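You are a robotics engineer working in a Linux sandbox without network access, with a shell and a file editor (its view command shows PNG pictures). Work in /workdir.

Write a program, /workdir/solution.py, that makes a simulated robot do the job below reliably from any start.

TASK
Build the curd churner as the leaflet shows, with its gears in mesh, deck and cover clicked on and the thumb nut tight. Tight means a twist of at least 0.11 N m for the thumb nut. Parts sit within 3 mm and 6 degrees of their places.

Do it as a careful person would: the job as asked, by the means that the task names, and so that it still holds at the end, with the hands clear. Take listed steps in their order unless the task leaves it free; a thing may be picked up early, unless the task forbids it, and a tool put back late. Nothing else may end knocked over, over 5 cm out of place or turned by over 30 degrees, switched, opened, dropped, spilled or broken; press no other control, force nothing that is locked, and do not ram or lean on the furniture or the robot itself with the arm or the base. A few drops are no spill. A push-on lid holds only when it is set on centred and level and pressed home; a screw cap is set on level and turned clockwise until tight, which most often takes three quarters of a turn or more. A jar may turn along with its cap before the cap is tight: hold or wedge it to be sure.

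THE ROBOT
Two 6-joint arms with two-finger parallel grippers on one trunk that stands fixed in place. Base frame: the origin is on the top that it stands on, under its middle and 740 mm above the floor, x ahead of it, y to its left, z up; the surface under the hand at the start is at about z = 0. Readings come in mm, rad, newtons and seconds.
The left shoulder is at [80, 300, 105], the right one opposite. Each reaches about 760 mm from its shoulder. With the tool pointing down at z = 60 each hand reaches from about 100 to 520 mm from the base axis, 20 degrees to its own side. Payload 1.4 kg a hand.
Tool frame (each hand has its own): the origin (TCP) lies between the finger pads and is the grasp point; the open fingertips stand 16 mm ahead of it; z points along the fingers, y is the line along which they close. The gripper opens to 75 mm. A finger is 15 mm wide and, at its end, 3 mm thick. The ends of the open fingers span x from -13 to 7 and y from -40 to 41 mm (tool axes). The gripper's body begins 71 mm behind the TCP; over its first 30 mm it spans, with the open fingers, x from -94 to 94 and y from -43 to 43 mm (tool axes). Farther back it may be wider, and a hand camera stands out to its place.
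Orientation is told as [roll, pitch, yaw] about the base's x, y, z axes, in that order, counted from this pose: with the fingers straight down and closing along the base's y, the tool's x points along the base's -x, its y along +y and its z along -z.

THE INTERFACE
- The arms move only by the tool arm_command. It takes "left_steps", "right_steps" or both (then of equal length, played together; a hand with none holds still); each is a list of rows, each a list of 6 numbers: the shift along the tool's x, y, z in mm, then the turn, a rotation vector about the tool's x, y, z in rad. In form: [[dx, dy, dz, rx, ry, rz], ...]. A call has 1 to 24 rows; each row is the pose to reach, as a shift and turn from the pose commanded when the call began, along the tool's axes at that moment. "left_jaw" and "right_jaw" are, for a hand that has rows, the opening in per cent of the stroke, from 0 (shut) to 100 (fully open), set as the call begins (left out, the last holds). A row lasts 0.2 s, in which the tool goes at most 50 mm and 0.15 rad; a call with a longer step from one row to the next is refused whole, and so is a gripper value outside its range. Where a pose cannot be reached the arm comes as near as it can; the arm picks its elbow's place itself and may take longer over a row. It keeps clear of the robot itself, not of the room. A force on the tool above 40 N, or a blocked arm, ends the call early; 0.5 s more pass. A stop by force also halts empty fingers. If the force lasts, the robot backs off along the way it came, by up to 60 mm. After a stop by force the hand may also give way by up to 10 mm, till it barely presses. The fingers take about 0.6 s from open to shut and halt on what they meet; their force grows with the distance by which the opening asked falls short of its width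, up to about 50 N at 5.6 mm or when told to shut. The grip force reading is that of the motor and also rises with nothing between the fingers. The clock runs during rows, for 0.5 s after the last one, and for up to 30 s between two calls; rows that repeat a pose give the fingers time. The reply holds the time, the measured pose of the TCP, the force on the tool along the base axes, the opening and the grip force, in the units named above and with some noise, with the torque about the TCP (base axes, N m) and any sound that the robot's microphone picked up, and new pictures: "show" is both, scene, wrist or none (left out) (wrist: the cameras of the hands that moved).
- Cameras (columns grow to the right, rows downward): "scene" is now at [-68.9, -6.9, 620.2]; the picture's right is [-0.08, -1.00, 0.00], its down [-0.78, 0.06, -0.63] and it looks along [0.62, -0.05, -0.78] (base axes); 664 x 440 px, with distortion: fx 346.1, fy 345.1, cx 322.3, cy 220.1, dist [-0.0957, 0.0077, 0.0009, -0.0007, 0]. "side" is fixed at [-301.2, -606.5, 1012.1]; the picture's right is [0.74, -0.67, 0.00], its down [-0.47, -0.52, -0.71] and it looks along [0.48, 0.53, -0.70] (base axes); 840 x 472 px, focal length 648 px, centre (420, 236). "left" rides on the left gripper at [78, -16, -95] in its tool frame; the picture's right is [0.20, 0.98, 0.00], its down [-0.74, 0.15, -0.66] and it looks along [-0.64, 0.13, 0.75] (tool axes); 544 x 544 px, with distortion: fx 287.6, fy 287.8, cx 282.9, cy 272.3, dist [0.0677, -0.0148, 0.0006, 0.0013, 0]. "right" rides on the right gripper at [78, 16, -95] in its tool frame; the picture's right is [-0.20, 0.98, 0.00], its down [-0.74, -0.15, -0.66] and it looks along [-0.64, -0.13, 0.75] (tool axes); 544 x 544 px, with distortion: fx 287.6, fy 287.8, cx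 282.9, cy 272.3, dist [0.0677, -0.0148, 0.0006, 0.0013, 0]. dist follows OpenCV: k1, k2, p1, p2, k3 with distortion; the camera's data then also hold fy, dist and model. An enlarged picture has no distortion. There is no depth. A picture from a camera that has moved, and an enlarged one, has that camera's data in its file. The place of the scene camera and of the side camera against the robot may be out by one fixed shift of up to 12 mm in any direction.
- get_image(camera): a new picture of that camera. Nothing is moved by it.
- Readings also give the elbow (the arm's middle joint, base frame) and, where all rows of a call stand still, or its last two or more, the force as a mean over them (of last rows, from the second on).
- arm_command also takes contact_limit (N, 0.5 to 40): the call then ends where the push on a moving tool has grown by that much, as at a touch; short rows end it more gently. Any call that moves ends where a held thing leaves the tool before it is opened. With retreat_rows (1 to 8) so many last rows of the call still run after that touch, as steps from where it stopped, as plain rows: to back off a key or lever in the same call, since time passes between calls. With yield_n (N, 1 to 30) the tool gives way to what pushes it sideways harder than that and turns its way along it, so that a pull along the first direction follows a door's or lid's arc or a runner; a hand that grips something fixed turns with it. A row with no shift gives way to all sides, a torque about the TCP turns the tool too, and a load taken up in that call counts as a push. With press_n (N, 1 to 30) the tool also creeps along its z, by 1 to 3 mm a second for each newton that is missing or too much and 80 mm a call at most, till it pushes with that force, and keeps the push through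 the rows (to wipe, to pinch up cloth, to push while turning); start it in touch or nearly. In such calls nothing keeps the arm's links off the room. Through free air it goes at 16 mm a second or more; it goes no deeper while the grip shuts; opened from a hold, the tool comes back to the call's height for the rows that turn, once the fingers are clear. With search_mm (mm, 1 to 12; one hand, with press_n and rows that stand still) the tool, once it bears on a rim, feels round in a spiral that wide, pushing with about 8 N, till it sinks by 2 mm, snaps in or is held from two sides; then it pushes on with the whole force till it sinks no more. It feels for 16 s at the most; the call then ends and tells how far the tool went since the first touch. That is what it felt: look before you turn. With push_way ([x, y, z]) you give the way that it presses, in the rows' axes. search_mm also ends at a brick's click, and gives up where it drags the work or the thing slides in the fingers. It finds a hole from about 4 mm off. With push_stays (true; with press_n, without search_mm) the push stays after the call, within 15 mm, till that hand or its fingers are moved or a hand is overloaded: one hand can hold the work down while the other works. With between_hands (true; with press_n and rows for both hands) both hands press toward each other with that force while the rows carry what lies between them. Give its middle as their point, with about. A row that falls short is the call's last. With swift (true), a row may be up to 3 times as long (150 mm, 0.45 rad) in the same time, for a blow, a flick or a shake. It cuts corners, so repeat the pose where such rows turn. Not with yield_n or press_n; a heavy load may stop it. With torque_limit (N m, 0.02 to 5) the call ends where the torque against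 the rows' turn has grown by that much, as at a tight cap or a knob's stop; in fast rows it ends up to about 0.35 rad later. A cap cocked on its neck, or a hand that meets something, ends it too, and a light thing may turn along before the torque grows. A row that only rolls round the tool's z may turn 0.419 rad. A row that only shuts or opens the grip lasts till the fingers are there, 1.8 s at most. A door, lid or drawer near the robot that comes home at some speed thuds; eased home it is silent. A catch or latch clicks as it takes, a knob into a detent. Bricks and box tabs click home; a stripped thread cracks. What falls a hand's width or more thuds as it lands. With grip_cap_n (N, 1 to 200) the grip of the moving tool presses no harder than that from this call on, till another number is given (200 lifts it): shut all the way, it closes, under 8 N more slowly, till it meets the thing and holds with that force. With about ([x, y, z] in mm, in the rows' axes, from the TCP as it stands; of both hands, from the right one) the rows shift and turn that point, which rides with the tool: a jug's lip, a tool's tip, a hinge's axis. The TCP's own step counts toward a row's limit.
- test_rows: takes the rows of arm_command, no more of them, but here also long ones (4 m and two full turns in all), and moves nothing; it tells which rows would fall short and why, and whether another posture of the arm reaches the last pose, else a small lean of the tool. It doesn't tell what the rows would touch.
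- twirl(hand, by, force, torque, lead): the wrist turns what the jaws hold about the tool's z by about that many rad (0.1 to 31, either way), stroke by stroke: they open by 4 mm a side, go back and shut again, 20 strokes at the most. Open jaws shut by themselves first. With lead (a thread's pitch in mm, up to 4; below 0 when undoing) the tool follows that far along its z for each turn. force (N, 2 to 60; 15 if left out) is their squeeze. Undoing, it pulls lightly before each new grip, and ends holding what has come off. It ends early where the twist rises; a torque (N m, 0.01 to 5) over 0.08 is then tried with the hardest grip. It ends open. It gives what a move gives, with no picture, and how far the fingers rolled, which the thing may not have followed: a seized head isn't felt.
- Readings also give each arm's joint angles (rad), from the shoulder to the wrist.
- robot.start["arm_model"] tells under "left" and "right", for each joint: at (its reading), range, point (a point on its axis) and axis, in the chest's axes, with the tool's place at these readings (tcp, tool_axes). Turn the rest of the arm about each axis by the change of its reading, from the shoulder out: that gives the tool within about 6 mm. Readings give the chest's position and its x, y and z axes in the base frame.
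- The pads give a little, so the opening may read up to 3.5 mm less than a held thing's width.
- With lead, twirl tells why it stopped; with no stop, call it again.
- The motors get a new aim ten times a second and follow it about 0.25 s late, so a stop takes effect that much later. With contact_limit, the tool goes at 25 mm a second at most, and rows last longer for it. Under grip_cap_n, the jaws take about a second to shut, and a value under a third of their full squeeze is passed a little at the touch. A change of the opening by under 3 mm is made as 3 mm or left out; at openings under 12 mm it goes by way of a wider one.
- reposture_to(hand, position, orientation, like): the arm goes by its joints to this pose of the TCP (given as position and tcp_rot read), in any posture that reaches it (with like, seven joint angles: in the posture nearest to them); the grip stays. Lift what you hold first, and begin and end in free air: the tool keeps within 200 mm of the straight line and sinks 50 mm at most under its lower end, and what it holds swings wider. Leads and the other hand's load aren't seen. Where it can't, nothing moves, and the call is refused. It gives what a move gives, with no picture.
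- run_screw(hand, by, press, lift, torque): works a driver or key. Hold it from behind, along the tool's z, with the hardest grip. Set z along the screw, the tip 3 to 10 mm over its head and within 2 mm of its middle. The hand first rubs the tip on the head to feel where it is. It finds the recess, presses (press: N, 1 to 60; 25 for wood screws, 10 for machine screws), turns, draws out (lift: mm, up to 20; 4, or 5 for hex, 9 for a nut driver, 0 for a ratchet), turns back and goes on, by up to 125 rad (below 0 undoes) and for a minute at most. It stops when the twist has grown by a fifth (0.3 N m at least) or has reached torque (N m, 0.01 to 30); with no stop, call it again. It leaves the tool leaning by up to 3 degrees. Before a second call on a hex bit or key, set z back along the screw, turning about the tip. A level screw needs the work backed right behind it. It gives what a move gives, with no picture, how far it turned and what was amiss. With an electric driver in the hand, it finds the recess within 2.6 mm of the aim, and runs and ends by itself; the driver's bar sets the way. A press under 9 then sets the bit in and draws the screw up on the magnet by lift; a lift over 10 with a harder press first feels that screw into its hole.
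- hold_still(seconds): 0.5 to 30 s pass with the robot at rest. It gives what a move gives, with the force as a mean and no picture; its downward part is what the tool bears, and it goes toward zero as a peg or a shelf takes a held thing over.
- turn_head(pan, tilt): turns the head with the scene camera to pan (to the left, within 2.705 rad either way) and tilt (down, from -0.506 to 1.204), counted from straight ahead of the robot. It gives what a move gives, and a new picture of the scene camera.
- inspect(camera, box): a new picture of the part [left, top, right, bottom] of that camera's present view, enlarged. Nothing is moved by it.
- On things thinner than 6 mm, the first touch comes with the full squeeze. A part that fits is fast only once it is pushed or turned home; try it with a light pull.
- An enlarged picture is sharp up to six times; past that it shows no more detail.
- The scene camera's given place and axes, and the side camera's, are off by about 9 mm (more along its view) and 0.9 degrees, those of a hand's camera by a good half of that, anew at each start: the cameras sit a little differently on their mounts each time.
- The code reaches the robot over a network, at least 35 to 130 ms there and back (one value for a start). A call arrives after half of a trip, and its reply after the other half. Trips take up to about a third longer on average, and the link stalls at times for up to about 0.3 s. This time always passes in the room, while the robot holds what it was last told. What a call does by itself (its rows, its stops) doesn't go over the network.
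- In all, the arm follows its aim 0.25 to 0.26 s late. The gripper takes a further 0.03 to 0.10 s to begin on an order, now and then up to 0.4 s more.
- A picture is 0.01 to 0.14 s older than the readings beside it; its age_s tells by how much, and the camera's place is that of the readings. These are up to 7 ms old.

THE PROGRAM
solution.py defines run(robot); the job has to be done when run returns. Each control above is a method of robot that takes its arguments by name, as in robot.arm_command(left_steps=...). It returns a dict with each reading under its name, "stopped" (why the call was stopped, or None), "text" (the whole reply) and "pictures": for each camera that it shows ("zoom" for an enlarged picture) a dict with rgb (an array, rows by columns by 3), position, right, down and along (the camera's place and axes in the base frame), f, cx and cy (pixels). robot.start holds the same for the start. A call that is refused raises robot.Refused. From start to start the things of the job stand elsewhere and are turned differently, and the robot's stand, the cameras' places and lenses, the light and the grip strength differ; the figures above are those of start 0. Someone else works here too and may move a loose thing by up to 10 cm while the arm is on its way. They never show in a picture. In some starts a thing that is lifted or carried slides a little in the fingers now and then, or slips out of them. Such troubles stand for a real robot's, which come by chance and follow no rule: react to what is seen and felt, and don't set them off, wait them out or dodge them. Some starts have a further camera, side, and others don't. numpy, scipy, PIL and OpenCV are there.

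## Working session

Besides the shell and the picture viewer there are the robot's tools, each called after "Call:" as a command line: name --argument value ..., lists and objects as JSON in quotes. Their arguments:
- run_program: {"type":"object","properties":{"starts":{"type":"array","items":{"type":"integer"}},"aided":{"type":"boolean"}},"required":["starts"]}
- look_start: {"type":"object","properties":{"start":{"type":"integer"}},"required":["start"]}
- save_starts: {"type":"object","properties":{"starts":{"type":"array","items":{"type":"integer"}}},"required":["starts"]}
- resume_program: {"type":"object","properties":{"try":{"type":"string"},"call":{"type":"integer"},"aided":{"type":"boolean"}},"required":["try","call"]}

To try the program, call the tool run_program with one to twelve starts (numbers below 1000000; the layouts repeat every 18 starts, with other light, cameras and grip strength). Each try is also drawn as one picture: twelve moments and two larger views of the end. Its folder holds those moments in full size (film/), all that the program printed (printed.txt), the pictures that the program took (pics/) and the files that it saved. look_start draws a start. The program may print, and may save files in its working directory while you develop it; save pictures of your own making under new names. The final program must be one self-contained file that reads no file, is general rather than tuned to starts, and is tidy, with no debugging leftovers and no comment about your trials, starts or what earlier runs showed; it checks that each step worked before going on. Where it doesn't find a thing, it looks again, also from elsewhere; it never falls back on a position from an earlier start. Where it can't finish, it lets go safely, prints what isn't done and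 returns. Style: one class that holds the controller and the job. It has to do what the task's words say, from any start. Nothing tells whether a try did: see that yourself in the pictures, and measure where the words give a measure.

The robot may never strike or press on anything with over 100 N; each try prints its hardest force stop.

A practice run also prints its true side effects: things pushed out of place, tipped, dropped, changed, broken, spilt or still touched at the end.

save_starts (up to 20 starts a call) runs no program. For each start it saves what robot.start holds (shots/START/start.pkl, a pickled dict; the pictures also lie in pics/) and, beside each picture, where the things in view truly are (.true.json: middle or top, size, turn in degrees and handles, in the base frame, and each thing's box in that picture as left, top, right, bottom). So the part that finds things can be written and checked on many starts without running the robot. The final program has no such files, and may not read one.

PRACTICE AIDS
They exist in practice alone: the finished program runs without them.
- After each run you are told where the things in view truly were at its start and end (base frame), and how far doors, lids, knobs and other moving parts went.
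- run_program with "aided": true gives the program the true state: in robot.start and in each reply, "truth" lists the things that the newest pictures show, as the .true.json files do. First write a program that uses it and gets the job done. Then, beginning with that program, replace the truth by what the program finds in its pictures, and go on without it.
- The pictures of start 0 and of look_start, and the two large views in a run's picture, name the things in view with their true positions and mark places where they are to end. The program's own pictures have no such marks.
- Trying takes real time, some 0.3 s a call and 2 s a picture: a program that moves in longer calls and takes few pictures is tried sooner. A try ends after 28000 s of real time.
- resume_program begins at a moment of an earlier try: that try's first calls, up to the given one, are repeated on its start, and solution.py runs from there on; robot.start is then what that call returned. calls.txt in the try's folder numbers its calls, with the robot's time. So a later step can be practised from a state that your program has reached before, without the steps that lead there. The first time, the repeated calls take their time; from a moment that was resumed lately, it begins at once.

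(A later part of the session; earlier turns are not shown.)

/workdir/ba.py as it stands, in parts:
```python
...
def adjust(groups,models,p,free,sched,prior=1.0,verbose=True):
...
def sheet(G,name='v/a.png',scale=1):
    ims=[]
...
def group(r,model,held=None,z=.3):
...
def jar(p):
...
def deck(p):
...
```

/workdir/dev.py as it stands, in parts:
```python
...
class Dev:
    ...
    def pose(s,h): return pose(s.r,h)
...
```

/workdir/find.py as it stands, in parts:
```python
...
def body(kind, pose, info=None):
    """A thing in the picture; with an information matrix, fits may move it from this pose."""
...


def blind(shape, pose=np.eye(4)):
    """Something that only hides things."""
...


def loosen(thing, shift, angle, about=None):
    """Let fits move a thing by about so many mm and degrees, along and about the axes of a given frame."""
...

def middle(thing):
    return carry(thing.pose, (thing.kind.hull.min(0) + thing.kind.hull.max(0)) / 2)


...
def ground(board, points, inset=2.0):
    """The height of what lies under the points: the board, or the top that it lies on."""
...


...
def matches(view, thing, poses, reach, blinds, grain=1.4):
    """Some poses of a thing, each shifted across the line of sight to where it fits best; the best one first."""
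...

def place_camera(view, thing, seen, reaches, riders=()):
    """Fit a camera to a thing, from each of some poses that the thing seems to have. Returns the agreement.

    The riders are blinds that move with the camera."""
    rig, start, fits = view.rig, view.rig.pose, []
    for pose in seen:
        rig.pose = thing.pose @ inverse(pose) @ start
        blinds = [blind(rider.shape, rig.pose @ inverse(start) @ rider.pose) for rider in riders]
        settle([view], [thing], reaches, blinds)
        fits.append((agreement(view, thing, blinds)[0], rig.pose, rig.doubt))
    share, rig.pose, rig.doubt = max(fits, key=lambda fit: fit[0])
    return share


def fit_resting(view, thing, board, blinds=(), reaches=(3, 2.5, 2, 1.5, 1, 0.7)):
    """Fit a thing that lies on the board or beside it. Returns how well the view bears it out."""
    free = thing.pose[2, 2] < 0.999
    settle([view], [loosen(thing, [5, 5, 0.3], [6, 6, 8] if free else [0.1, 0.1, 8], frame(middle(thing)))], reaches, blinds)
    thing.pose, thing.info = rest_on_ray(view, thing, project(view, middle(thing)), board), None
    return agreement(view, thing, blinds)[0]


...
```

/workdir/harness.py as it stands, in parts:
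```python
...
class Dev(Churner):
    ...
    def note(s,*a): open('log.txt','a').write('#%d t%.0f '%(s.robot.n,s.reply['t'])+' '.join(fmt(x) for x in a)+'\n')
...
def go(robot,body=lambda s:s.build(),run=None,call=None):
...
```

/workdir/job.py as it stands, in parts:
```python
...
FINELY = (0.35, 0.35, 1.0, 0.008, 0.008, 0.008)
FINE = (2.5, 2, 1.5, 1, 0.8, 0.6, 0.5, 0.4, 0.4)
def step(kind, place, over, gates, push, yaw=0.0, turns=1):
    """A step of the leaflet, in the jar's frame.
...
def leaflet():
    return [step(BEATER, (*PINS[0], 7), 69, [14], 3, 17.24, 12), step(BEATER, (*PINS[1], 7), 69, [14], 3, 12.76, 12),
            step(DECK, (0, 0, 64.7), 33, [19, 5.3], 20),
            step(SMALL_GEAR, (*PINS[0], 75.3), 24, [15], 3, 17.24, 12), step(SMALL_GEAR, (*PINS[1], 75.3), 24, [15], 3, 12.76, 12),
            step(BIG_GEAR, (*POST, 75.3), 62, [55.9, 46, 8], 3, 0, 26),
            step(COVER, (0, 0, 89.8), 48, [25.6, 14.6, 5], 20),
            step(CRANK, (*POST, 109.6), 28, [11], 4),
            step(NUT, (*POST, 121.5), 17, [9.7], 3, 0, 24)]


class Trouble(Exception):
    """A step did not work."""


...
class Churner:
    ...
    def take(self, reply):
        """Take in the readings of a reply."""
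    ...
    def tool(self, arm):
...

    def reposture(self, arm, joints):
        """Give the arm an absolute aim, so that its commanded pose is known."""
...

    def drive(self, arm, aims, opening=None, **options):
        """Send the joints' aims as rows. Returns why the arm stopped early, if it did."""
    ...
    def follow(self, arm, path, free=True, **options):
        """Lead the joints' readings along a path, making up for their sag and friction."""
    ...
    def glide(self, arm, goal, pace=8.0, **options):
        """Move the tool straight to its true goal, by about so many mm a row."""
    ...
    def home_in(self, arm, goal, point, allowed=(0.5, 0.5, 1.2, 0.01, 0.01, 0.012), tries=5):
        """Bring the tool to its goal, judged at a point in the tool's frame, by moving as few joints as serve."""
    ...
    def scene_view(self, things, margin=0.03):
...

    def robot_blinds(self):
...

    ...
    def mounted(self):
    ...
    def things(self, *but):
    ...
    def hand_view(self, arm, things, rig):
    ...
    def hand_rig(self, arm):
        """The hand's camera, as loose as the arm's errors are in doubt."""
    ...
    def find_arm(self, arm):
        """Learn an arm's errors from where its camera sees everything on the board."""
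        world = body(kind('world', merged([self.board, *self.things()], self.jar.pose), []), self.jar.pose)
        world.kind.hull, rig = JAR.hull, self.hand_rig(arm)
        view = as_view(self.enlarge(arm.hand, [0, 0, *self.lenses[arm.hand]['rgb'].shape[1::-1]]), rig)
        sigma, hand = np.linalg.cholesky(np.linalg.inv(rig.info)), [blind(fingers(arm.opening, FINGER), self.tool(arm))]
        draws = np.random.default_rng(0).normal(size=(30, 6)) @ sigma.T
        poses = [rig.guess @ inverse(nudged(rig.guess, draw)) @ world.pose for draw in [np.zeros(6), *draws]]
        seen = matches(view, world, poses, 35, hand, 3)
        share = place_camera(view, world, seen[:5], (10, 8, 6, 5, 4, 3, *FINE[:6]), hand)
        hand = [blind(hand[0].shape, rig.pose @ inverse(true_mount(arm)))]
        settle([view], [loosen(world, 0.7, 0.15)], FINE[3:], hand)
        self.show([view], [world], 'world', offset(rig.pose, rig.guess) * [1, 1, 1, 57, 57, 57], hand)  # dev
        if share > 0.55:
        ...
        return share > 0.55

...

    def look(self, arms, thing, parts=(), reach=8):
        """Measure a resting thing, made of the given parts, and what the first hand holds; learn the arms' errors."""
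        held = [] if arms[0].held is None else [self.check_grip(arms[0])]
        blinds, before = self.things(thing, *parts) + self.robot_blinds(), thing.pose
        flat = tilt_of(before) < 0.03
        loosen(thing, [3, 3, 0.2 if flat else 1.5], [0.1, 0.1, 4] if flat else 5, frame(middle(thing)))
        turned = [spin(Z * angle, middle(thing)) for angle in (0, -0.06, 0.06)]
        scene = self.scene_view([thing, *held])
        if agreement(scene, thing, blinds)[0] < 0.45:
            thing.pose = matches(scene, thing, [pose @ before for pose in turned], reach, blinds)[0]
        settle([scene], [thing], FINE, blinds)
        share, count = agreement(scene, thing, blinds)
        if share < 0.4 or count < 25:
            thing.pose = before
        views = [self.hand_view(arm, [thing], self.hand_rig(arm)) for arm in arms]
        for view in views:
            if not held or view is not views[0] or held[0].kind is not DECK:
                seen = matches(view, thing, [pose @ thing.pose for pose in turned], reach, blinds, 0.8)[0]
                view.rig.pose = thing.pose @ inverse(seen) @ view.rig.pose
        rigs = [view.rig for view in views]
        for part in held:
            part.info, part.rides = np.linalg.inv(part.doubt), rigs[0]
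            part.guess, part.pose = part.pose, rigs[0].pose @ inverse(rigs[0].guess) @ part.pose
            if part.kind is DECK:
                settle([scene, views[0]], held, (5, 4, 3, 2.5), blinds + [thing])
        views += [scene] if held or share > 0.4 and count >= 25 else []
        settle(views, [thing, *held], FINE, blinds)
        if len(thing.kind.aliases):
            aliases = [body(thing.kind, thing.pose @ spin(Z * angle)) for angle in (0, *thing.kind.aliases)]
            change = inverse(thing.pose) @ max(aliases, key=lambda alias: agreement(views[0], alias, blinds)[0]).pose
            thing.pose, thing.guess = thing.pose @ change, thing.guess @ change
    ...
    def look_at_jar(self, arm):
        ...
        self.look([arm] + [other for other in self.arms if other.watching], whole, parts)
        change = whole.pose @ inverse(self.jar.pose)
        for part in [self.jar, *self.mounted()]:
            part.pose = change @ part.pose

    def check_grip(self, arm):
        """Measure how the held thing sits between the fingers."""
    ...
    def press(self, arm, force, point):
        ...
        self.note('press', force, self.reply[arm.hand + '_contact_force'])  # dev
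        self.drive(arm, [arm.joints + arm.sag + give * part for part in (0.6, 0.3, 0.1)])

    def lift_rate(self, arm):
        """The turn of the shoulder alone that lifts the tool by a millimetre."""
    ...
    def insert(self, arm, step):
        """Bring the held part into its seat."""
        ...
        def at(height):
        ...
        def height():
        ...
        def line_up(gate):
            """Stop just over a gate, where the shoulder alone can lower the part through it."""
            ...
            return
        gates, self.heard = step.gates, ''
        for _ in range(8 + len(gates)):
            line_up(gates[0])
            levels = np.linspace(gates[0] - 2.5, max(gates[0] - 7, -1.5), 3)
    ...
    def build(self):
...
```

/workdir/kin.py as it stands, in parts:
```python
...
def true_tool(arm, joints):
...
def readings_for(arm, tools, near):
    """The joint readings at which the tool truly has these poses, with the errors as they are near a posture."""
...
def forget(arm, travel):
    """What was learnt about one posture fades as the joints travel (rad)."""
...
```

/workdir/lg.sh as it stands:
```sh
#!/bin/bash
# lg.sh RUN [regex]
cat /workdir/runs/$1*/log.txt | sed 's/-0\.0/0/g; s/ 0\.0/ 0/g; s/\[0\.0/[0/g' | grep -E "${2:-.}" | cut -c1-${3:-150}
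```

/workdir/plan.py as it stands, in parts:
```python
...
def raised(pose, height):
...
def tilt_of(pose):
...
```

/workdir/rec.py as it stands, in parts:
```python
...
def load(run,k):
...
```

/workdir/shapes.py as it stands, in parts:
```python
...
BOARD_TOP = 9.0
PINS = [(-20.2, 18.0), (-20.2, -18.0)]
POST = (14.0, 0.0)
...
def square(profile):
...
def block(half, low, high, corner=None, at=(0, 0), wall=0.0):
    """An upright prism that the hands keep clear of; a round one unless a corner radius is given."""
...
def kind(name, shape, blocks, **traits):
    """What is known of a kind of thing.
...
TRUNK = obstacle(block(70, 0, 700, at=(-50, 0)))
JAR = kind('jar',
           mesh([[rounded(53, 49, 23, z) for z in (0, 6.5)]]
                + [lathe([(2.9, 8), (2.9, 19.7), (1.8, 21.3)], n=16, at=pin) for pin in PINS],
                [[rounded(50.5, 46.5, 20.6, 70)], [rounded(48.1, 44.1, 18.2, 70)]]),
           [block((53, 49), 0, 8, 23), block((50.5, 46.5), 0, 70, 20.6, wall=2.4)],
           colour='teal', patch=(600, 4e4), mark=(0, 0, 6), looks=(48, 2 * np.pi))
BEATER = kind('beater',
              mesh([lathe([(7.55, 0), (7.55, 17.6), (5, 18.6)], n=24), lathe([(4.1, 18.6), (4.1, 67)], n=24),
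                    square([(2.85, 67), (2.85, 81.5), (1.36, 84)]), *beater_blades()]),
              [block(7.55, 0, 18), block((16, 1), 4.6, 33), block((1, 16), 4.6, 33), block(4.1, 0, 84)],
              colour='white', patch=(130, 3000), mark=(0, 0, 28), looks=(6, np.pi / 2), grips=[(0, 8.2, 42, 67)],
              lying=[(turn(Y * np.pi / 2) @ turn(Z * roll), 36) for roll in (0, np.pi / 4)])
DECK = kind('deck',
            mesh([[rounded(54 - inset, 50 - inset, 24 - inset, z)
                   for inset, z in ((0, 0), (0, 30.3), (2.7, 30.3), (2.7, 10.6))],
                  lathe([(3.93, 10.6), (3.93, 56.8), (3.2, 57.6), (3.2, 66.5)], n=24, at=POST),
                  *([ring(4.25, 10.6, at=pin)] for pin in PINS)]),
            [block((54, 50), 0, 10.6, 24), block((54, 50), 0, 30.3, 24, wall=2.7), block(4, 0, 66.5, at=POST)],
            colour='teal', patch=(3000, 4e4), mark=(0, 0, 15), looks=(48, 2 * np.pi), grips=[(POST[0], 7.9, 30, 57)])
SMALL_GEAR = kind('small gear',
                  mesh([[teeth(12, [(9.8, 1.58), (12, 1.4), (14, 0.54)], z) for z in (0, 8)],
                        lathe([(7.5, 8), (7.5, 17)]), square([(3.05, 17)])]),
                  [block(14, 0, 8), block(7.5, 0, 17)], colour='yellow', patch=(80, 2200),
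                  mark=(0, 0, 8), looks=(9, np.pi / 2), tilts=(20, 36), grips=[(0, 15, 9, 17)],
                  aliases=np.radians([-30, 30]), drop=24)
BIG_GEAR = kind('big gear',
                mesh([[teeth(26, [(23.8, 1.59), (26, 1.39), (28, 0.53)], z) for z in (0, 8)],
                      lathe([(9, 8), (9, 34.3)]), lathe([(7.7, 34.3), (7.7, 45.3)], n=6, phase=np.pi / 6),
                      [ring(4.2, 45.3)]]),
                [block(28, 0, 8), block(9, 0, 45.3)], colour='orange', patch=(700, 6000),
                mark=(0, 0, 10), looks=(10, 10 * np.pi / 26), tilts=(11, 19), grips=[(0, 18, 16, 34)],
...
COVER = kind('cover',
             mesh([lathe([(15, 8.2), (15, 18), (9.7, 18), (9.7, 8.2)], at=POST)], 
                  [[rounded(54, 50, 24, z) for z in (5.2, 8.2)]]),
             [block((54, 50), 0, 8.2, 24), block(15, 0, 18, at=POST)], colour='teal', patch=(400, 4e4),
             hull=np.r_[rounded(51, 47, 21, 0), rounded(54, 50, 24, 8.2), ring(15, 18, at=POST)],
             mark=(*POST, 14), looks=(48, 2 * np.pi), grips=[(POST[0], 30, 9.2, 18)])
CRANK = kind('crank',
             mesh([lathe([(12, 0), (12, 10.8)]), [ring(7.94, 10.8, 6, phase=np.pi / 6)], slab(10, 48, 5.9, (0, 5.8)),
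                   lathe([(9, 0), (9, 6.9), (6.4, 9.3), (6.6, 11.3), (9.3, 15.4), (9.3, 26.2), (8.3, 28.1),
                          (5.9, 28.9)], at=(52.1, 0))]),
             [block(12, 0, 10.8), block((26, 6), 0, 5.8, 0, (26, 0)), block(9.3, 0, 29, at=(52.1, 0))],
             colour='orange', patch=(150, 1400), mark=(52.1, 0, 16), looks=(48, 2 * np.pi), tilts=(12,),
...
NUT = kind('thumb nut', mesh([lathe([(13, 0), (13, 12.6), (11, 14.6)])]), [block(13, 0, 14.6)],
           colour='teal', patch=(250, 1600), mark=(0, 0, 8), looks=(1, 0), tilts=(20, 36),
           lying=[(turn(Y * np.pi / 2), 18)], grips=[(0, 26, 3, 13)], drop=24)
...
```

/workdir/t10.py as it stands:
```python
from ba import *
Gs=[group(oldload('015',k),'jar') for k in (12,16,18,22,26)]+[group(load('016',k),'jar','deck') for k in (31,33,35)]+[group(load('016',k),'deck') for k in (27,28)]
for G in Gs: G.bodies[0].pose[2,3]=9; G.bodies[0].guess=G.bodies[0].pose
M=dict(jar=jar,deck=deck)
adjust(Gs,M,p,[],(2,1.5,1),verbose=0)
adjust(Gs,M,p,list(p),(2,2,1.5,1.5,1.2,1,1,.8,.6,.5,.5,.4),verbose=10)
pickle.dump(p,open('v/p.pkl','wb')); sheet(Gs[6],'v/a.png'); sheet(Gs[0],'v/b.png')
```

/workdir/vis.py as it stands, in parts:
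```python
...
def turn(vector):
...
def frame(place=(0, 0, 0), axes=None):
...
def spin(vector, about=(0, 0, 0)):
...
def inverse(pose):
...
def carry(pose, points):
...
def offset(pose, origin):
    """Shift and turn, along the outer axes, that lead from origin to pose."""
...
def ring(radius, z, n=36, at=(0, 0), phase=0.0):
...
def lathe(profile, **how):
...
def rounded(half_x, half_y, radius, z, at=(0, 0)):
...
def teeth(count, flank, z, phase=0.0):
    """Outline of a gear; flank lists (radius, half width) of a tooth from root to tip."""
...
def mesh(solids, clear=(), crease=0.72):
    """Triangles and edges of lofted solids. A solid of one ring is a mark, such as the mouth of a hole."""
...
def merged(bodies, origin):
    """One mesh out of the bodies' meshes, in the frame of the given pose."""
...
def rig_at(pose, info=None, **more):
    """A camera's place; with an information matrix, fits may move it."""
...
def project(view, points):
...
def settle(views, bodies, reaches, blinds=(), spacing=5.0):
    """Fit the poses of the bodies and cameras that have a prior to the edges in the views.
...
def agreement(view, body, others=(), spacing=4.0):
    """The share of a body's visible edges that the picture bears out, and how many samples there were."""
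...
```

```bash
cd /workdir && python - <<'E'
s=open('shapes.py').read()
a=s.index("JAR = kind('jar'"); b=s.index("           colour='teal', patch=(600")
s=s[:a]+'''JAR = kind('jar',
           mesh([[rounded(53.5, 49.4, 23.3, z) for z in (0, 6.2)]]
                + [lathe([(2.9, 8), (2.9, 19.9), (1.8, 21.5)], n=16, at=pin) for pin in PINS],
                [[rounded(49.9, 45.8, 19.7, 6.25)], [rounded(51, 47, 21, 70.2)], [rounded(48.6, 44.6, 18.6, 70.2)]]),
           [block((53.5, 49.4), 0, 8, 23), block((51, 47), 0, 70, 21, wall=2.4)],
'''+s[b:]
a=s.index("            mesh([[rounded(54 - inset"); b=s.index("            [block((54, 50), 0, 10.6")
s=s[:a]+'''            mesh([[rounded(53.9 - inset, 49.9 - inset, 23.8 - inset, z)
                   for inset, z in ((0, 0), (0, 30.15), (2.8, 30.15), (2.8, 10.5))],
                  lathe([(3.9, 10.5), (3.9, 56), (2.95, 56.8), (2.95, 66)], n=24, at=POST),
                  *([ring(4.3, 10.5, at=pin)] for pin in PINS)]),
'''+s[b:]
open('shapes.py','w').write(s)
s=open('find.py').read()
s=s.replace('''def fit_resting(view''','''def place_thing(view, thing, poses, reaches, blinds):
    """Fit a thing from each of some poses and keep the best fit. Returns the agreement."""
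    fits = []
    for thing.pose in poses:
        settle([view], [thing], reaches, blinds)
        fits.append((agreement(view, thing, blinds)[0], thing.pose, thing.doubt))
    share, thing.pose, thing.doubt = max(fits, key=lambda fit: fit[0])
    return share


def fit_resting(view''')
s=s.replace("def place_camera(view, thing, seen, reaches, riders=()):","def place_camera(view, thing, seen, reaches, others=(), riders=()):")
s=s.replace("        blinds = [blind(rider.shape, rig.pose @ inverse(start) @ rider.pose) for rider in riders]\n","        blinds = [*others, *(blind(rider.shape, rig.pose @ inverse(start) @ rider.pose) for rider in riders)]\n")
s=s.replace('''def middle(thing):''','''def levelled(pose, height):
    """The pose set upright at a height."""
    return frame([*pose[:2, 3], height], turn(Z * np.arctan2(pose[1, 0] - pose[0, 1], pose[0, 0] + pose[1, 1])))


def middle(thing):''')
open('find.py','w').write(s)
s=open('job.py').read()
s=s.replace("(10, 8, 6, 5, 4, 3, *FINE[:6]), hand)","(10, 8, 6, 5, 4, 3, *FINE[:6]), riders=hand)")
a=s.index("    def look(self, arms"); b=s.index("        if len(thing.kind.aliases):")
s=s[:a]+'''    def look(self, arms, thing, parts=(), reach=8):
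        """Measure a resting thing, made of the given parts, and what the first hand holds; learn the arms' errors."""
        held = [] if arms[0].held is None else [self.check_grip(arms[0])]
        blinds, flat = self.things(thing, *parts) + self.robot_blinds(), tilt_of(thing.pose) < 0.03
        before = thing.pose = levelled(thing.pose, ground(self.board, thing.pose[:3, 3])) if flat else thing.pose
        loosen(thing, [2, 2, 0.1 if flat else 1.5], [0.05, 0.05, 3] if flat else 5, frame(middle(thing)))
        turned = [spin(Z * angle, middle(thing)) for angle in (0, -0.06, 0.06)]
        scene = self.scene_view([thing, *held])
        share = place_thing(scene, thing, [before], FINE[3:], blinds)
        if share < 0.65:
            seen = matches(scene, thing, [pose @ before for pose in turned], reach, blinds)
            share = place_thing(scene, thing, [thing.pose, *seen], FINE[2:], blinds)
        if share < 0.4 or agreement(scene, thing, blinds)[1] < 25:
            thing.pose, share = before, 0
        views, fixed = [self.hand_view(arm, [thing], self.hand_rig(arm)) for arm in arms], body(thing.kind, thing.pose)
        rigs, covered = [view.rig for view in views], any(part.kind is DECK for part in held)
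        for view in views[covered:]:
            seen = matches(view, fixed, [pose @ fixed.pose for pose in turned], reach, blinds, 0.8)
            place_camera(view, fixed, [fixed.pose, *seen[:2]], FINE[2:], blinds)
        for part in held:
            if covered:
                outside = [Record(**{**vars(view), 'rig': rig_at(view.rig.pose)}) for view in [scene, *views[1:]]]
                seen = loosen(body(part.kind, part.pose), 3, 1)
                settle(outside, [seen], (5, 4, 3, *FINE[:5]), self.things(part) + self.robot_blinds())
                rigs[0].pose = seen.pose @ inverse(part.pose) @ rigs[0].guess
            part.info, part.rides = np.linalg.inv(part.doubt), rigs[0]
            part.guess, part.pose = part.pose, rigs[0].pose @ inverse(rigs[0].guess) @ part.pose
        views += [scene] if held or share else []
        settle(views, [thing, *held], FINE[2:], blinds)
'''+s[b:]
s=s.replace('''        change = whole.pose @ inverse(self.jar.pose)
        for part in [self.jar, *self.mounted()]:
            part.pose = change @ part.pose''','''        change = levelled(whole.pose, BOARD_TOP) @ inverse(self.jar.pose)
        for part in [self.jar, *self.mounted()]:
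            part.pose = change @ part.pose''')
s=s.replace('''        self.drive(arm, [arm.joints + arm.sag + give * part for part in (0.6, 0.3, 0.1)])
''','''        self.drive(arm, [rest + give * part for part in (0.6, 0.3, 0.1)])
        forget(arm, force / 20)
''')
open('job.py','w').write(s)
E
```

```text
(no output)
```

Call:
resume_program --try "015_start0" --call 118

```text
start 0: the program ran to its end; ended at 781 s after 543 calls; force stops 0; side effects: ch cover is still touched; picture: runs/017_start0/film.png
truly, at the start (base frame, mm): churner beater middle [257.0, 190.0, 51.0], turned 103.0 degrees; small gear middle [216.0, -131.0, 14.0], turned -146.0 degrees; churner beater middle [276.0, 260.0, 51.0], turned 71.0 degrees; small gear middle [210.0, -4.0, 9.0], turned -151.0 degrees; big gear middle [308.0, -275.0, 32.0], turned -134.0 degrees; churner crank middle [295.0, 344.0, 24.0], turned 93.0 degrees; gear deck middle [464.0, 263.0, 43.0], turned 75.0 degrees; gear cover middle [378.0, -132.0, 18.0], turned -174.0 degrees; thumb nut middle [423.0, -295.0, 17.0], turned -177.0 degrees; churner jar middle [345.0, 40.0, 44.0], turned -90.0 degrees; churner work board middle [375.0, 40.0, 12.0], turned -90.0 degrees; purple stock tumbler middle [680.0, -425.0, 45.0], turned 90.0 degrees; blue stock tumbler middle [585.0, 575.0, 45.0], turned 90.0 degrees; churner leaflet middle [652.0, -38.0, 133.0], turned -90.0 degrees; red stock tumbler middle [675.0, -510.0, 45.0], turned 90.0 degrees; yellow stock tumbler middle [685.0, 505.0, 45.0], turned 90.0 degrees
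truly, at the end (base frame, mm): churner beater middle [327.0, 60.0, 58.0], turned 73.0 degrees; small gear middle [327.0, 60.0, 92.0], turned -17.0 degrees; churner beater middle [363.0, 60.0, 58.0], turned 17.0 degrees; small gear middle [363.0, 60.0, 92.0], turned -163.0 degrees; big gear middle [345.0, 26.0, 106.0], turned -90.0 degrees; churner crank middle [295.0, 344.0, 24.0], turned 93.0 degrees; gear deck middle [345.0, 40.0, 107.0], turned -90.0 degrees; gear cover middle [346.0, 41.0, 122.0], turned -90.0 degrees; thumb nut middle [423.0, -295.0, 17.0], turned -177.0 degrees; churner jar middle [345.0, 40.0, 44.0], turned -90.0 degrees; churner work board middle [375.0, 40.0, 12.0], turned -90.0 degrees; churner leaflet middle [652.0, -38.0, 133.0], turned -90.0 degrees; blue stock tumbler middle [585.0, 575.0, 45.0], turned 90.0 degrees; yellow stock tumbler middle [685.0, 505.0, 45.0], turned 90.0 degrees
^^^^^
  File "/workdir/job.py", line 538, in insert
    raise Trouble('the %s does not go in' % step.kind.name)
job.Trouble: the cover does not go in

calls 661 real 693
```

```bash
cd /workdir && cat > lo.sh <<'E'
#!/bin/bash
# compact sequence of offsets: lo.sh RUN [from-regex]
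/workdir/lg.sh $1 '^#' 200 | uniq | awk "/${2:-.}/,0" | awk '{if ($3=="off") printf "%s,%s,%s ",substr($4,2),$5,$6; else if ($3=="STEP") printf "\n%s %s %s %s: ",$1,$4,$5,$6; else if ($3=="press") printf "P%s ",$4; else if ($3=="heard:") printf "%s ",$4; else if ($4=="look") printf "L "}' | cut -c1-${3:-900}; echo
E
chmod +x lo.sh; ./lo.sh 017; ./lg.sh 017 'look ch' 150 | awk 'NR%3==1' | head -14
```

```text
#118 deck left 3.54: L L L 0.2,0.1,22.4 L 0.4,-1.3,21.1 L 0,0.2,21.2 0.9,-0.6,13.2 L -0.1,-0.5,8.4 0.8,0.2,5.7 P20 -0.8,-1.5,2.7 L -1.2,-0.4,8.2 L 0.1,-0.5,8.3 L 0.3,0.3,7.6 -0.3,0.6,1.8 P20 -1.0,-0.4,2.6 L 0,-0.4,8.1 L 0.1,-0.2,7.5 0.1,0,0.3 snap P20 -0.8,-0.6,-2.1 L 
#241 small gear left: L L L 0,0,17.9 L -0.2,0.3,17.8 1.1,-0.5,9.4 P3 -0.1,-0.6,-0.6 L 
#281 small gear left: L L L -0.1,-0.3,17.5 L 0.1,0,17.7 -0.3,0.2,5.8 P3 -0.3,-0.6,-0.3 L 
#330 big gear right: L L L 0.1,-0.8,57.9 L 0,-0.8,59.7 L 0,-0.4,58.4 -2.8,0.7,45.1 L 0,0.1,49.0 -0.2,-0.2,37.1 L 0.4,-0.5,11.0 L 0.1,-0.1,10.4 L -0.2,0,10.3 -1.0,0.7,2.3 P3 -0.6,0.4,-0.5 L 
#434 cover right 5.01: L L L L -0.3,0.1,29.0 L -0.1,-0.4,30.3 L -0.2,-0.5,28.3 0.4,1.4,21.8 L 0.8,0.5,16.4 L -0.2,-0.4,18.2 L -0.4,0.1,17.8 0.5,2.3,14.8 L 0.3,-0.7,18.4 0.8,1.2,14.9 L 0.1,0,18.7 0.4,1.4,15.2 L 0.3,0,17.7 -0.1,0.6,11.8 L -1.1,-0.6,14.7 L -0.3,-0.3,16.9 0.9,1.1,15.1 L 0,0.3,18.8 0.8,1.3,15.1 L 0,0.3,18.5 1.2,0.3,15.9 L 0.1,0.6,17.9 L 0.1,-0.3,16.9 1.1,0.9,14.6 L 0.5,-0.1,18.5 L 0.3,-0.3,17.3 L 0.2,-0.3,17.8 0,0.7,11.9 L 0,-0.2,17.9 0.5,1.1,15.3 

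#142 t229 o031 look churner 63/190,60/1081 34/472,75/506 78/304,79/529 [0.8 1.7 0.3 -0.4 -0.3 0.1 0.6 0.3 -0.1 0]
#171 t251 o037 look churner 68/175,59/1021 41/361,75/591 78/168,83/537 [0.2 0.4 0.2 -0.1 0.1 0 0.1 0.5 0 0.2]
#205 t279 o043 look churner 36/104,56/1041 50/323,74/578 69/170,44/529 [-0.4 -0.7 -1.1 -0.1 0.2 -0.1 -0.1 -0.9 0.1 0.2]
#241 t313 o048 look churner 72/965 56/895 75/834 [-0.3 1.3 1.9 -0.2 -0.2 0.1 -0.1 0.8 -0.2 0.1]
#281 t374 o056 look churner 64/991 61/887 76/792 [-0.2 0.8 0.5 0 0 -0.1 0 0 -0.1 0]
#330 t451 o064 look churner 72/989 61/858 77/677 [0.1 0.7 0.3 -0.1 0 0.1 0 -0.1 -0.1 0]
#380 t517 o073 look churner 66/757,66/663 59/882,67/430 77/630,69/343 [-1.0 0.8 0.4 0.1 -0.1 0.1 0 0 -0.1 0]
#417 t550 o079 look churner 61/900,69/637 59/754,62/400 75/666,78/344 [-0.5 0.2 0.1 0 -0.1 0.2 -0.1 0 -0.1 0]
#458 t612 o087 look churner 60/872,59/570 56/757,26/224 68/628,53/264 [-0.6 -0.1 0.7 -0.1 -0.1 0 0 0.2 0 0]
#488 t635 o093 look churner 58/863,59/563 56/772,40/326 66/639,67/265 [-0.3 0.3 -0.1 0 0 0.1 0 0 0 0]
#521 t661 o099 look churner 57/929,60/545 56/787,36/324 66/644,73/277 [-0.5 0.6 -0.1 0 0 0.1 0 0.1 0 0]
#554 t690 o105 look churner 51/924,57/544 56/787,47/319 66/646,78/275 [0.4 -0.7 0 -0.2 0 -0.2 -0.1 -0.1 0 0]
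#586 t717 o111 look churner 49/924,59/532 56/788,48/322 64/648,79/272 [0 -0.1 0.1 0 0 0 0 -0.1 0 0]
#623 t749 o117 look churner 50/924,59/539 55/790,48/327 67/647,72/279 [-0.1 0.4 -0.6 -0.1 0.1 0.1 0 -0.1 0 0]
```

```bash
cd /workdir && cat > t9.py <<'E'
from rec import *
r=load('017',104); r2=load('017',105)
def crop(v,P,w,s):
    u=project(v,P).astype(int); im=np.asarray(v.rgb).astype(np.uint8)[:,:,::-1]
    im=np.pad(im,((w,w),(w,w),(0,0)))[u[1]:u[1]+2*w,u[0]:u[0]+2*w]
    return cv2.resize(im,(s,s),interpolation=cv2.INTER_CUBIC)
P=carry(r.held[0].pose,[14,0,10])
a=np.hstack([crop(r.views[0],P,130,580),crop(r2.views[1],P,110,580),crop(r2.views[2],P,100,580)])
cv2.imwrite('v/a.png',np.clip(a*1.35,0,255))
E
python t9.py; python tile.py v/b.png 1 1740 runs/017_start0/o105*.jpg; python -c "
import cv2,numpy as np
a,b=cv2.imread('/workdir/v/a.png'),cv2.imread('/workdir/v/b.png'); cv2.imwrite('/workdir/v/a.png',np.vstack([a,b[:,:1740]]))"
```

```text
[ WARN:0@0.224] global loadsave.cpp:1063 imwrite_ Unsupported depth image for selected encoder is fallbacked to CV_8U.
```

View /workdir/v/a.png

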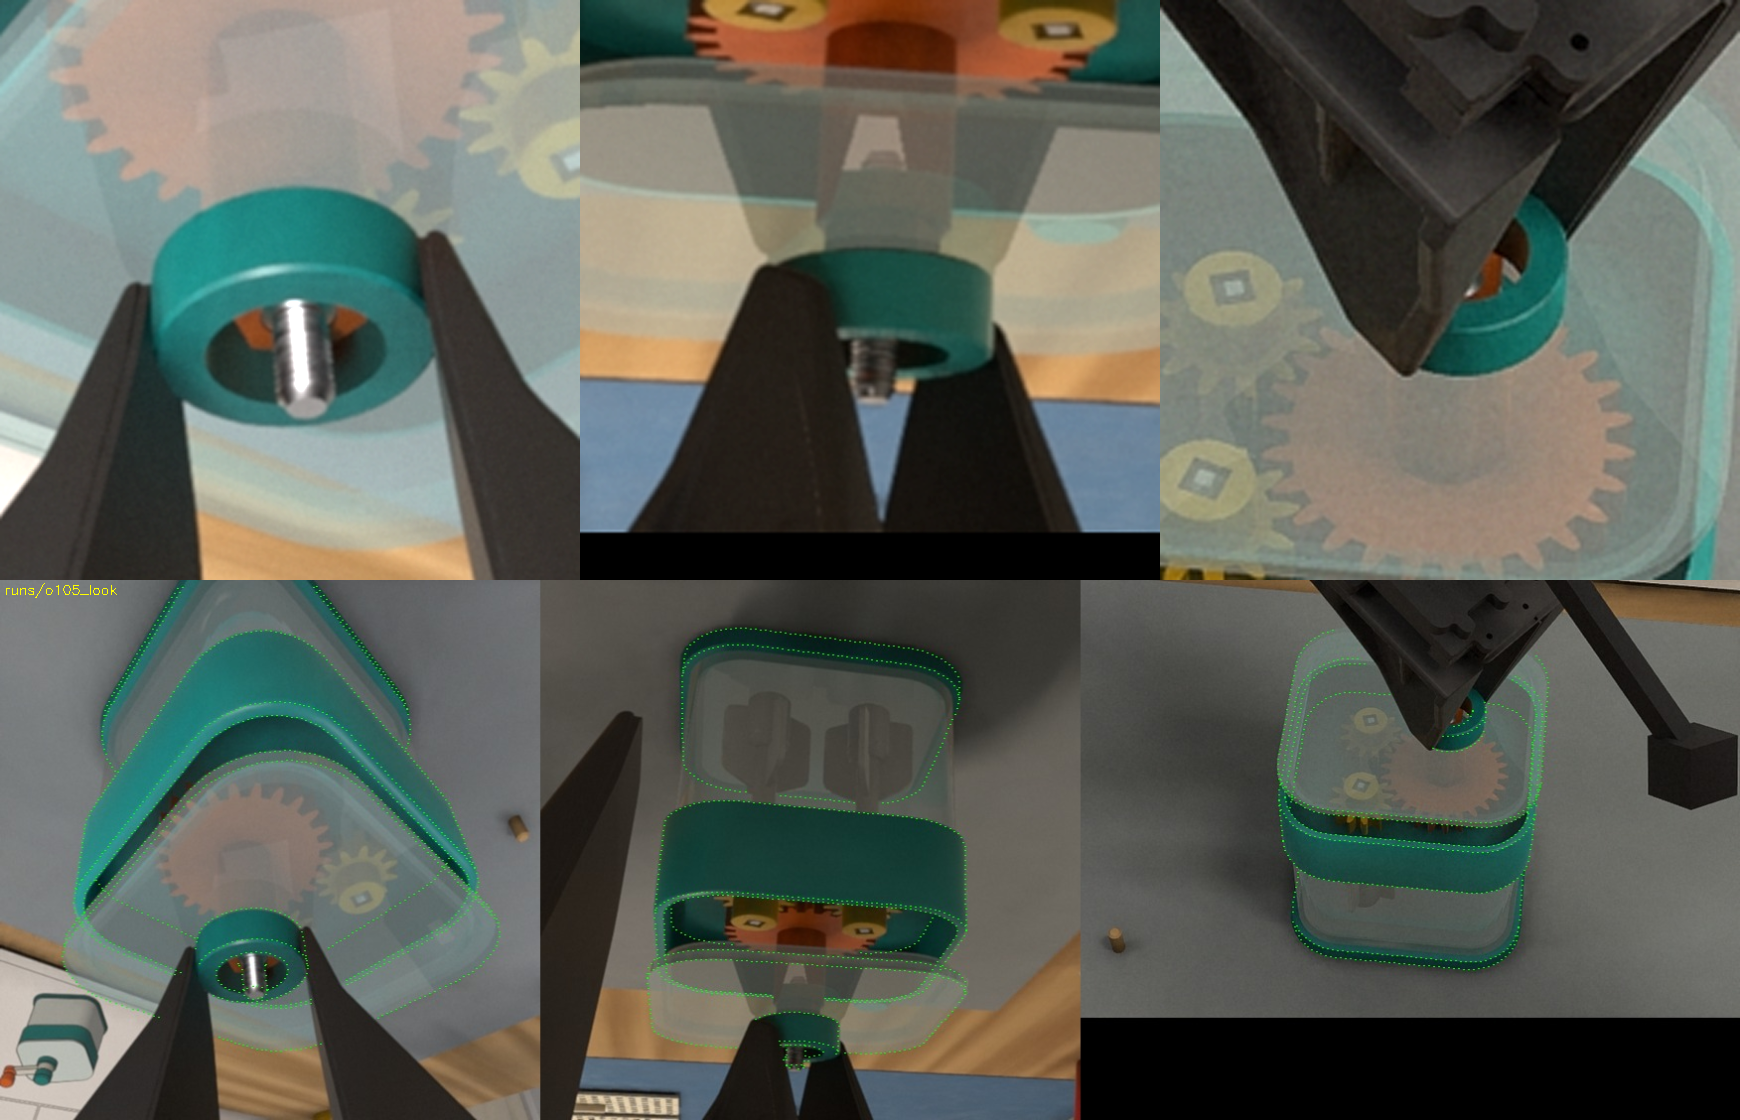

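```bash
cd /workdir && cat >> ba.py <<'E'
def cover(p):
    return mesh([lathe([(p['br'],p['z1']),(p['br'],p['ctop']),(p['ir'],p['ctop']),(p['ir'],p['z1'])],at=(p['cx'],0))],[[rounded(p['ca'],p['cb'],p['cr'],z) for z in(p['z0'],p['z1'])]])
def churn(p):
    return merged([blind(jar(p)),blind(deck(p),frame((p['ox'],p['oy'],p['dz']),turn(Z*p['oa']/50)))],frame())
def big(p):
    return mesh([[teeth(26,[(p['r0'],p['w0']),(26,p['w1']),(p['r2'],p['w2'])],z) for z in (0,p['gh'])],lathe([(p['ghr'],p['gh']),(p['ghr'],p['h1'])]),lathe([(p['hex'],p['h1']),(p['hex'],p['gtop'])],n=6,phase=np.pi/6),[ring(p['bore'],p['gtop'])]])
def small(p):
    return mesh([[teeth(12,[(p['sr0'],p['sw0']),(12,p['sw1']),(p['sr2'],p['sw2'])],z) for z in (0,p['sh'])],lathe([(p['shr'],p['sh']),(p['shr'],p['stop'])]),shapes.square([(p['sq'],p['stop'])])])
extra=dict(br=15,z0=5.2,z1=8.2,ctop=18,ir=9.7,cx=14,ca=54,cb=50,cr=24,ox=0,oy=0,dz=64.7,oa=0,r0=23.8,w0=1.59,w1=1.39,r2=28,w2=.53,gh=8,ghr=9,h1=34.3,hex=7.7,gtop=45.3,bore=4.2,sr0=9.8,sw0=1.58,sw1=1.4,sr2=14,sw2=.54,sh=8,shr=7.5,stop=17,sq=3.05)
M=dict(jar=jar,deck=deck,cover=cover,churn=churn,big=big,small=small)
E
./lg.sh 017 ' look ' 44 | awk '{printf "%s:%s%s ",substr($3,2),substr($5,1,3),(index($6$7,",")?"+":"")}'; cat > t12.py <<'E'
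from ba import *
p={**extra,**pickle.load(open('v/p.pkl','rb'))}
Gs=[group(load('017',k),'churn') for k in (48,56,64)]+[group(load('017',k),'churn','cover') for k in (87,89,93,99,105,111)]+[group(load('017',k),'cover') for k in (82,83)]+[group(load('017',k),'churn','big') for k in (69,73,77,79)]+[group(load('017',k),'big') for k in (65,66)]
Gs+=[group(load('017',k),'churn','small') for k in (53,55,61,63)]+[group(load('017',k),'small',z=1) for k in (57,58)]
adjust(Gs,M,p,['ox','oy','dz','oa'],(1.5,1,.8,.6,.5),verbose=3)
adjust(Gs,M,p,list(extra),(1.5,1.2,1,1,.8,.6,.5,.5,.4,.4),verbose=30)
for G in Gs:
    if len(G.bodies)>1: print(G.bodies[1].model,fmt(offset(inverse(G.bodies[0].pose)@G.bodies[1].pose,frame())*D),fmt(offset(G.bodies[1].pose,G.bodies[1].guess)*D))
pickle.dump(p,open('v/p2.pkl','wb')); sheet(Gs[7],'v/a.png')
E
python t12.py
```

```text
027:dec 028:dec 031:chu+ 033:chu+ 035:chu+ 037:chu+ 039:chu+ 041:chu+ 043:chu+ 045:chu+ 047:chu+ 048:chu 049:sma 050:sma 053:chu+ 055:chu+ 056:chu 057:sma 058:sma 061:chu+ 063:chu+ 064:chu 065:big 066:big 069:chu+ 071:chu+ 073:chu+ 075:chu+ 077:chu+ 079:chu+ 081:chu+ 082:chu 083:cov 084:cov 087:chu+ 089:chu+ 091:chu+ 093:chu+ 095:chu+ 097:chu+ 099:chu+ 101:chu+ 103:chu+ 105:chu+ 107:chu+ 109:chu+ 111:chu+ 113:chu+ 115:chu+ 117:chu+ 119:chu+ 121:chu+ 123:chu+ 125:chu+ ox=-0.09 oy=0.05 dz=64.07 oa=0.03
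   72 63 85 ['[0.4 -0.1 -0.0 -0.0 -0.0 -0.1]'] 8.8
   67 65 85 ['[0.4 -0.1 -0.0 -0.0 -0.0 0.0]'] 8.9
   72 63 87 ['[0.4 -0.1 -0.0 -0.0 -0.0 0.0]'] 8.9
br=14.49 z0=4.40 z1=7.59 ctop=17.97 ir=9.55 cx=14.01 ca=54.21 cb=50.22 cr=24.15 ox=-0.07 oy=0.07 dz=64.09 oa=0.02 r0=23.76 w0=1.58 w1=1.39 r2=27.93 w2=0.57 gh=7.92 ghr=8.89 h1=34.45 hex=7.70 gtop=45.20 bore=4.12 sr0=9.77 sw0=1.55 sw1=1.36 sr2=13.96 sw2=0.55 sh=8.05 shr=7.44 stop=16.97 sq=3.04
   72 64 85 ['[0.5 -0.0 -0.0 -0.0 -0.0 -0.1]'] 8.8
   67 65 85 ['[0.4 -0.0 -0.0 -0.0 -0.0 0.0]'] 8.8
   72 64 86 ['[0.4 -0.1 -0.1 -0.0 -0.0 0.0]'] 8.9
   64,68 59,27 78,65 ['[0.4 -0.3 -0.1 -0.0 -0.0 0.0]'] 8.9
   63,69 60,74 76,75 ['[0.3 -0.3 0.1 -0.0 -0.0 0.0]'] 9.0
   64,68 60,71 74,75 ['[0.4 -0.3 0.0 -0.0 -0.0 -0.1]'] 9.0
   61,72 59,74 74,81 ['[0.3 -0.3 0.1 -0.0 0.0 -0.0]'] 9.0
   60,72 59,74 72,81 ['[0.3 -0.3 0.1 -0.0 0.0 0.0]'] 9.0
   60,72 59,74 71,81 ['[0.3 -0.3 0.0 -0.0 -0.0 -0.0]'] 9.0
   43 59 33 ['[0.6 0.4 -0.0 -0.0 -0.0 -0.1]'] 8.8
   58 63 ['[0.7 -0.3 -0.1 0.0 0.0 -0.1]'] 8.9
   72,66 63,68 86,74 ['[0.4 -0.1 0.0 -0.0 -0.0 0.0]'] 8.9
   72,67 63,70 86,74 ['[0.4 -0.1 -0.0 -0.0 -0.0 0.0]'] 8.9
   67,74 62,64 87,78 ['[0.4 -0.0 0.0 -0.0 0.0 0.0]'] 8.9
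   66,70 63,65 86,78 ['[0.4 -0.1 0.0 -0.0 -0.0 0.0]'] 8.9
   86 80 ['[0.1 -0.1 -0.1 0.0 0.0 0.0]'] 8.9
   89 82 ['[0.1 -0.1 -0.1 0.0 0.0 -0.0]'] 8.9
   65,63 65,60 85,71 ['[0.4 -0.1 0.0 -0.0 -0.0 0.0]'] 8.9
   64,66 65,62 86,70 ['[0.4 -0.1 0.0 -0.0 -0.0 -0.0]'] 8.9
   73,66 64,58 86,71 ['[0.4 -0.1 -0.0 -0.0 -0.0 -0.0]'] 8.9
   71,64 65,64 86,72 ['[0.4 -0.1 -0.0 -0.0 -0.0 -0.0]'] 8.9
   84 ['[0.1 0.1 0.0 -0.0 0.0 -0.0]'] 5.9
   87 ['[0.1 0.0 0.0 -0.0 0.0 -0.0]'] 6.0
cover [0.8 -0.4 137.3 -0.4 -0.6 0.1] [1.1 0.3 -0.6 0.1 0.2 -0.0]
cover [-1.1 0.4 116.8 -0.3 -0.6 0.1] [1.0 0.3 -0.7 -0.4 0.2 -0.1]
cover [-0.4 0.1 119.4 0.4 -0.1 -0.1] [1.1 0.2 -0.7 -0.4 0.2 -0.2]
cover [-0.6 -0.3 107.3 -0.1 -0.1 -0.4] [0.9 0.1 -0.5 -0.3 0.2 -0.2]
cover [0.6 0.2 107.3 -0.3 -0.0 -0.1] [0.8 0.0 -0.2 -0.0 0.2 -0.1]
cover [-0.2 -0.1 108.0 -0.4 0.1 0.1] [0.8 0.0 -0.2 -0.0 0.1 -0.0]
big [14.5 -1.7 131.1 1.1 -0.1 -180.0] [0.5 0.1 -0.7 -0.1 -0.1 0.0]
big [13.7 -0.9 134.8 0.2 -1.2 179.9] [0.6 0.1 -0.7 -0.2 -0.1 -0.0]
big [14.3 0.1 85.0 -0.9 0.6 179.7] [0.4 0.0 -0.6 -0.3 0.2 -0.0]
big [14.0 -0.2 85.9 -0.0 0.5 180.0] [0.5 -0.0 -0.7 -0.2 0.1 -0.0]
small [-21.4 16.4 97.9 -0.1 -0.7 108.6] [0.3 0.1 -0.7 0.2 -0.1 0.3]
small [-20.5 17.8 92.5 0.3 -0.7 107.3] [0.4 0.0 -0.7 0.1 -0.3 -0.0]
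small [-20.3 -19.3 94.2 2.0 0.2 -108.2] [0.4 0.0 -0.6 -0.3 -0.2 -0.1]
small [-20.5 -18.1 92.5 0.7 0.4 -107.3] [0.3 0.2 -0.6 0.3 0.1 0.3]
```

```bash
cd /workdir && python - <<'E'
s=open('shapes.py').read()
s=s.replace("""lathe([(15, 8.2), (15, 18), (9.7, 18), (9.7, 8.2)], at=POST)], 
                  [[rounded(54, 50, 24, z) for z in (5.2, 8.2)]]""","""lathe([(14.5, 7.6), (14.5, 18), (9.55, 18), (9.55, 7.6)], at=POST)],
                  [[rounded(54.2, 50.2, 24.1, z) for z in (4.4, 7.6)]]""")
s=s.replace("block((54, 50), 0, 8.2, 24), block(15, 0, 18, at=POST)","block((54, 50), 0, 7.6, 24), block(14.5, 0, 18, at=POST)")
s=s.replace("rounded(54, 50, 24, 8.2), ring(15, 18, at=POST)","rounded(54, 50, 24, 7.6), ring(14.5, 18, at=POST)").replace("grips=[(POST[0], 30, 9.2, 18)]","grips=[(POST[0], 29, 8.8, 18)]")
s=s.replace("lathe([(9, 8), (9, 34.3)]), lathe([(7.7, 34.3), (7.7, 45.3)]","lathe([(8.9, 8), (8.9, 34.45)]), lathe([(7.7, 34.45), (7.7, 45.2)]").replace("[ring(4.2, 45.3)]","[ring(4.15, 45.2)]")
open('shapes.py','w').write(s)
s=open('job.py').read()
a=s.index("    return [step(BEATER"); b=s.index("class Trouble")
s=s[:a]+'''    return [step(BEATER, (*PINS[0], 7), 69, [14], 3, 17.24, 12), step(BEATER, (*PINS[1], 7), 69, [14], 3, 12.76, 12),
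            step(DECK, (0, 0, 64.1), 33, [19.6, 6], 20),
            step(SMALL_GEAR, (*PINS[0], 74.6), 24, [15.5], 3, 17.24, 12), step(SMALL_GEAR, (*PINS[1], 74.6), 24, [15.5], 3, 12.76, 12),
            step(BIG_GEAR, (*POST, 74.6), 62, [55.5, 45.5, 8], 3, 0, 26),
            step(COVER, (0, 0, 89.8), 48, [25.6, 14.8, 4.4], 20),
            step(CRANK, (*POST, 109.05), 28, [10.8], 4),
            step(NUT, (*POST, 120.4), 17, [9.7], 3, 0, 24)]


'''+s[b:]
s=s.replace('''        gates, self.heard = step.gates, \'\'
''','''        gates, self.heard = step.gates, \'\'
        if hasattr(self, 'hook') and self.hook(arm, step, at, line_up, height): return  # dev
''')
open('job.py','w').write(s)
E
cat > solution.py <<'E'
import sys
sys.path.insert(0,'/workdir')
from harness import *
class Done(Exception): pass
def renew(s):
    old=s.steps; s.steps=[Record(**{**vars(n),'part':o.part}) for n,o in zip(leaflet(),s.steps)]
    for n,o in zip(s.steps,old):
        if n.part is not None: n.part.pose=raised(n.part.pose,n.place[2]-o.place[2])
    for t in s.things(): t.shape=t.kind.shape
def body_(s):
    renew(s)
    def hook(arm,step,at,line_up,height):
        line_up(25.6); s.glide(arm,at(19),2.5); line_up(14.8)
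        s.at0=at(0); del s.hook; s.snap(); g=14.8
        for k,(dx,dy) in enumerate([(0,0),(0,0),(0,0),(1.5,0),(0,-1.5),(-1.2,1.2)]):
            s.glide(arm,at(g+4)); s.look_at_jar(arm)
            s.home_in(arm,frame([dx,dy,0])@true_tool(arm,readings_for(arm,at(g),arm.joints)+3*s.lift_rate(arm)),arm.grip[:3,3],FINELY,8); height()
            s.follow(arm,[arm.joints-d*s.lift_rate(arm) for d in (1.5,3,4.5,6,8,10,10)],free=False); h=height()
            if h>10:
                s.take(s.robot.arm_command(**{arm.hand+'_steps':[[0]*6]*2},press_n=5,search_mm=3,push_way=(-s.tool(arm)[2,:3]).tolist()))
                s.note('SEARCH',s.reply['stopped'],[l for l in s.reply['text'].split('\n') if not l.startswith(('left','right','chest','head','t:'))]); height()
                s.reposture(arm,arm.joints+arm.sag); height(); s.look_at_jar(arm); height()
        raise Done
    s.hook=hook; Dev.snap_=Dev.snap
    def snap(self):
        h=vars(self).pop('hook',None); self.snap_()
        if h: self.hook=h
    Dev.snap=snap
    s.build()
def run(robot): go(robot,body_,run='017',call=434)
E
ls runs/017_start0/state*
```

```text
runs/017_start0/state0118.pkl
runs/017_start0/state0241.pkl
runs/017_start0/state0281.pkl
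runs/017_start0/state0330.pkl
runs/017_start0/state0434.pkl
```

Call:
resume_program --try "017_start0" --call 434

```text
start 0: the program ran to its end; ended at 688 s after 95 calls; force stops 0; side effects: ch cover is still touched; picture: runs/018_start0/film.png
truly, at the start (base frame, mm): churner beater middle [257.0, 190.0, 51.0], turned 103.0 degrees; small gear middle [216.0, -131.0, 14.0], turned -146.0 degrees; churner beater middle [276.0, 260.0, 51.0], turned 71.0 degrees; small gear middle [210.0, -4.0, 9.0], turned -151.0 degrees; big gear middle [308.0, -275.0, 32.0], turned -134.0 degrees; churner crank middle [295.0, 344.0, 24.0], turned 93.0 degrees; gear deck middle [464.0, 263.0, 43.0], turned 75.0 degrees; gear cover middle [378.0, -132.0, 18.0], turned -174.0 degrees; thumb nut middle [423.0, -295.0, 17.0], turned -177.0 degrees; churner jar middle [345.0, 40.0, 44.0], turned -90.0 degrees; churner work board middle [375.0, 40.0, 12.0], turned -90.0 degrees; purple stock tumbler middle [680.0, -425.0, 45.0], turned 90.0 degrees; blue stock tumbler middle [585.0, 575.0, 45.0], turned 90.0 degrees; churner leaflet middle [652.0, -38.0, 133.0], turned -90.0 degrees; red stock tumbler middle [675.0, -510.0, 45.0], turned 90.0 degrees; yellow stock tumbler middle [685.0, 505.0, 45.0], turned 90.0 degrees
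truly, at the end (base frame, mm): churner beater middle [327.0, 61.0, 58.0], turned 73.0 degrees; small gear middle [327.0, 61.0, 92.0], turned -17.0 degrees; churner beater middle [363.0, 61.0, 58.0], turned 17.0 degrees; small gear middle [363.0, 61.0, 92.0], turned -162.0 degrees; big gear middle [345.0, 26.0, 106.0], turned -90.0 degrees; churner crank middle [295.0, 344.0, 24.0], turned 93.0 degrees; gear deck middle [345.0, 40.0, 107.0], turned -90.0 degrees; gear cover middle [347.0, 41.0, 123.0], turned -90.0 degrees; thumb nut middle [423.0, -295.0, 17.0], turned -177.0 degrees; churner jar middle [345.0, 40.0, 44.0], turned -90.0 degrees; churner work board middle [375.0, 40.0, 12.0], turned -90.0 degrees; churner leaflet middle [652.0, -38.0, 133.0], turned -90.0 degrees; blue stock tumbler middle [585.0, 575.0, 45.0], turned 90.0 degrees; yellow stock tumbler middle [685.0, 505.0, 45.0], turned 90.0 degrees
x for x in np.ravel(a))+']'
                                                                  ~~~~~~^~
TypeError: must be real number, not numpy.str_

calls 529 real 165
```

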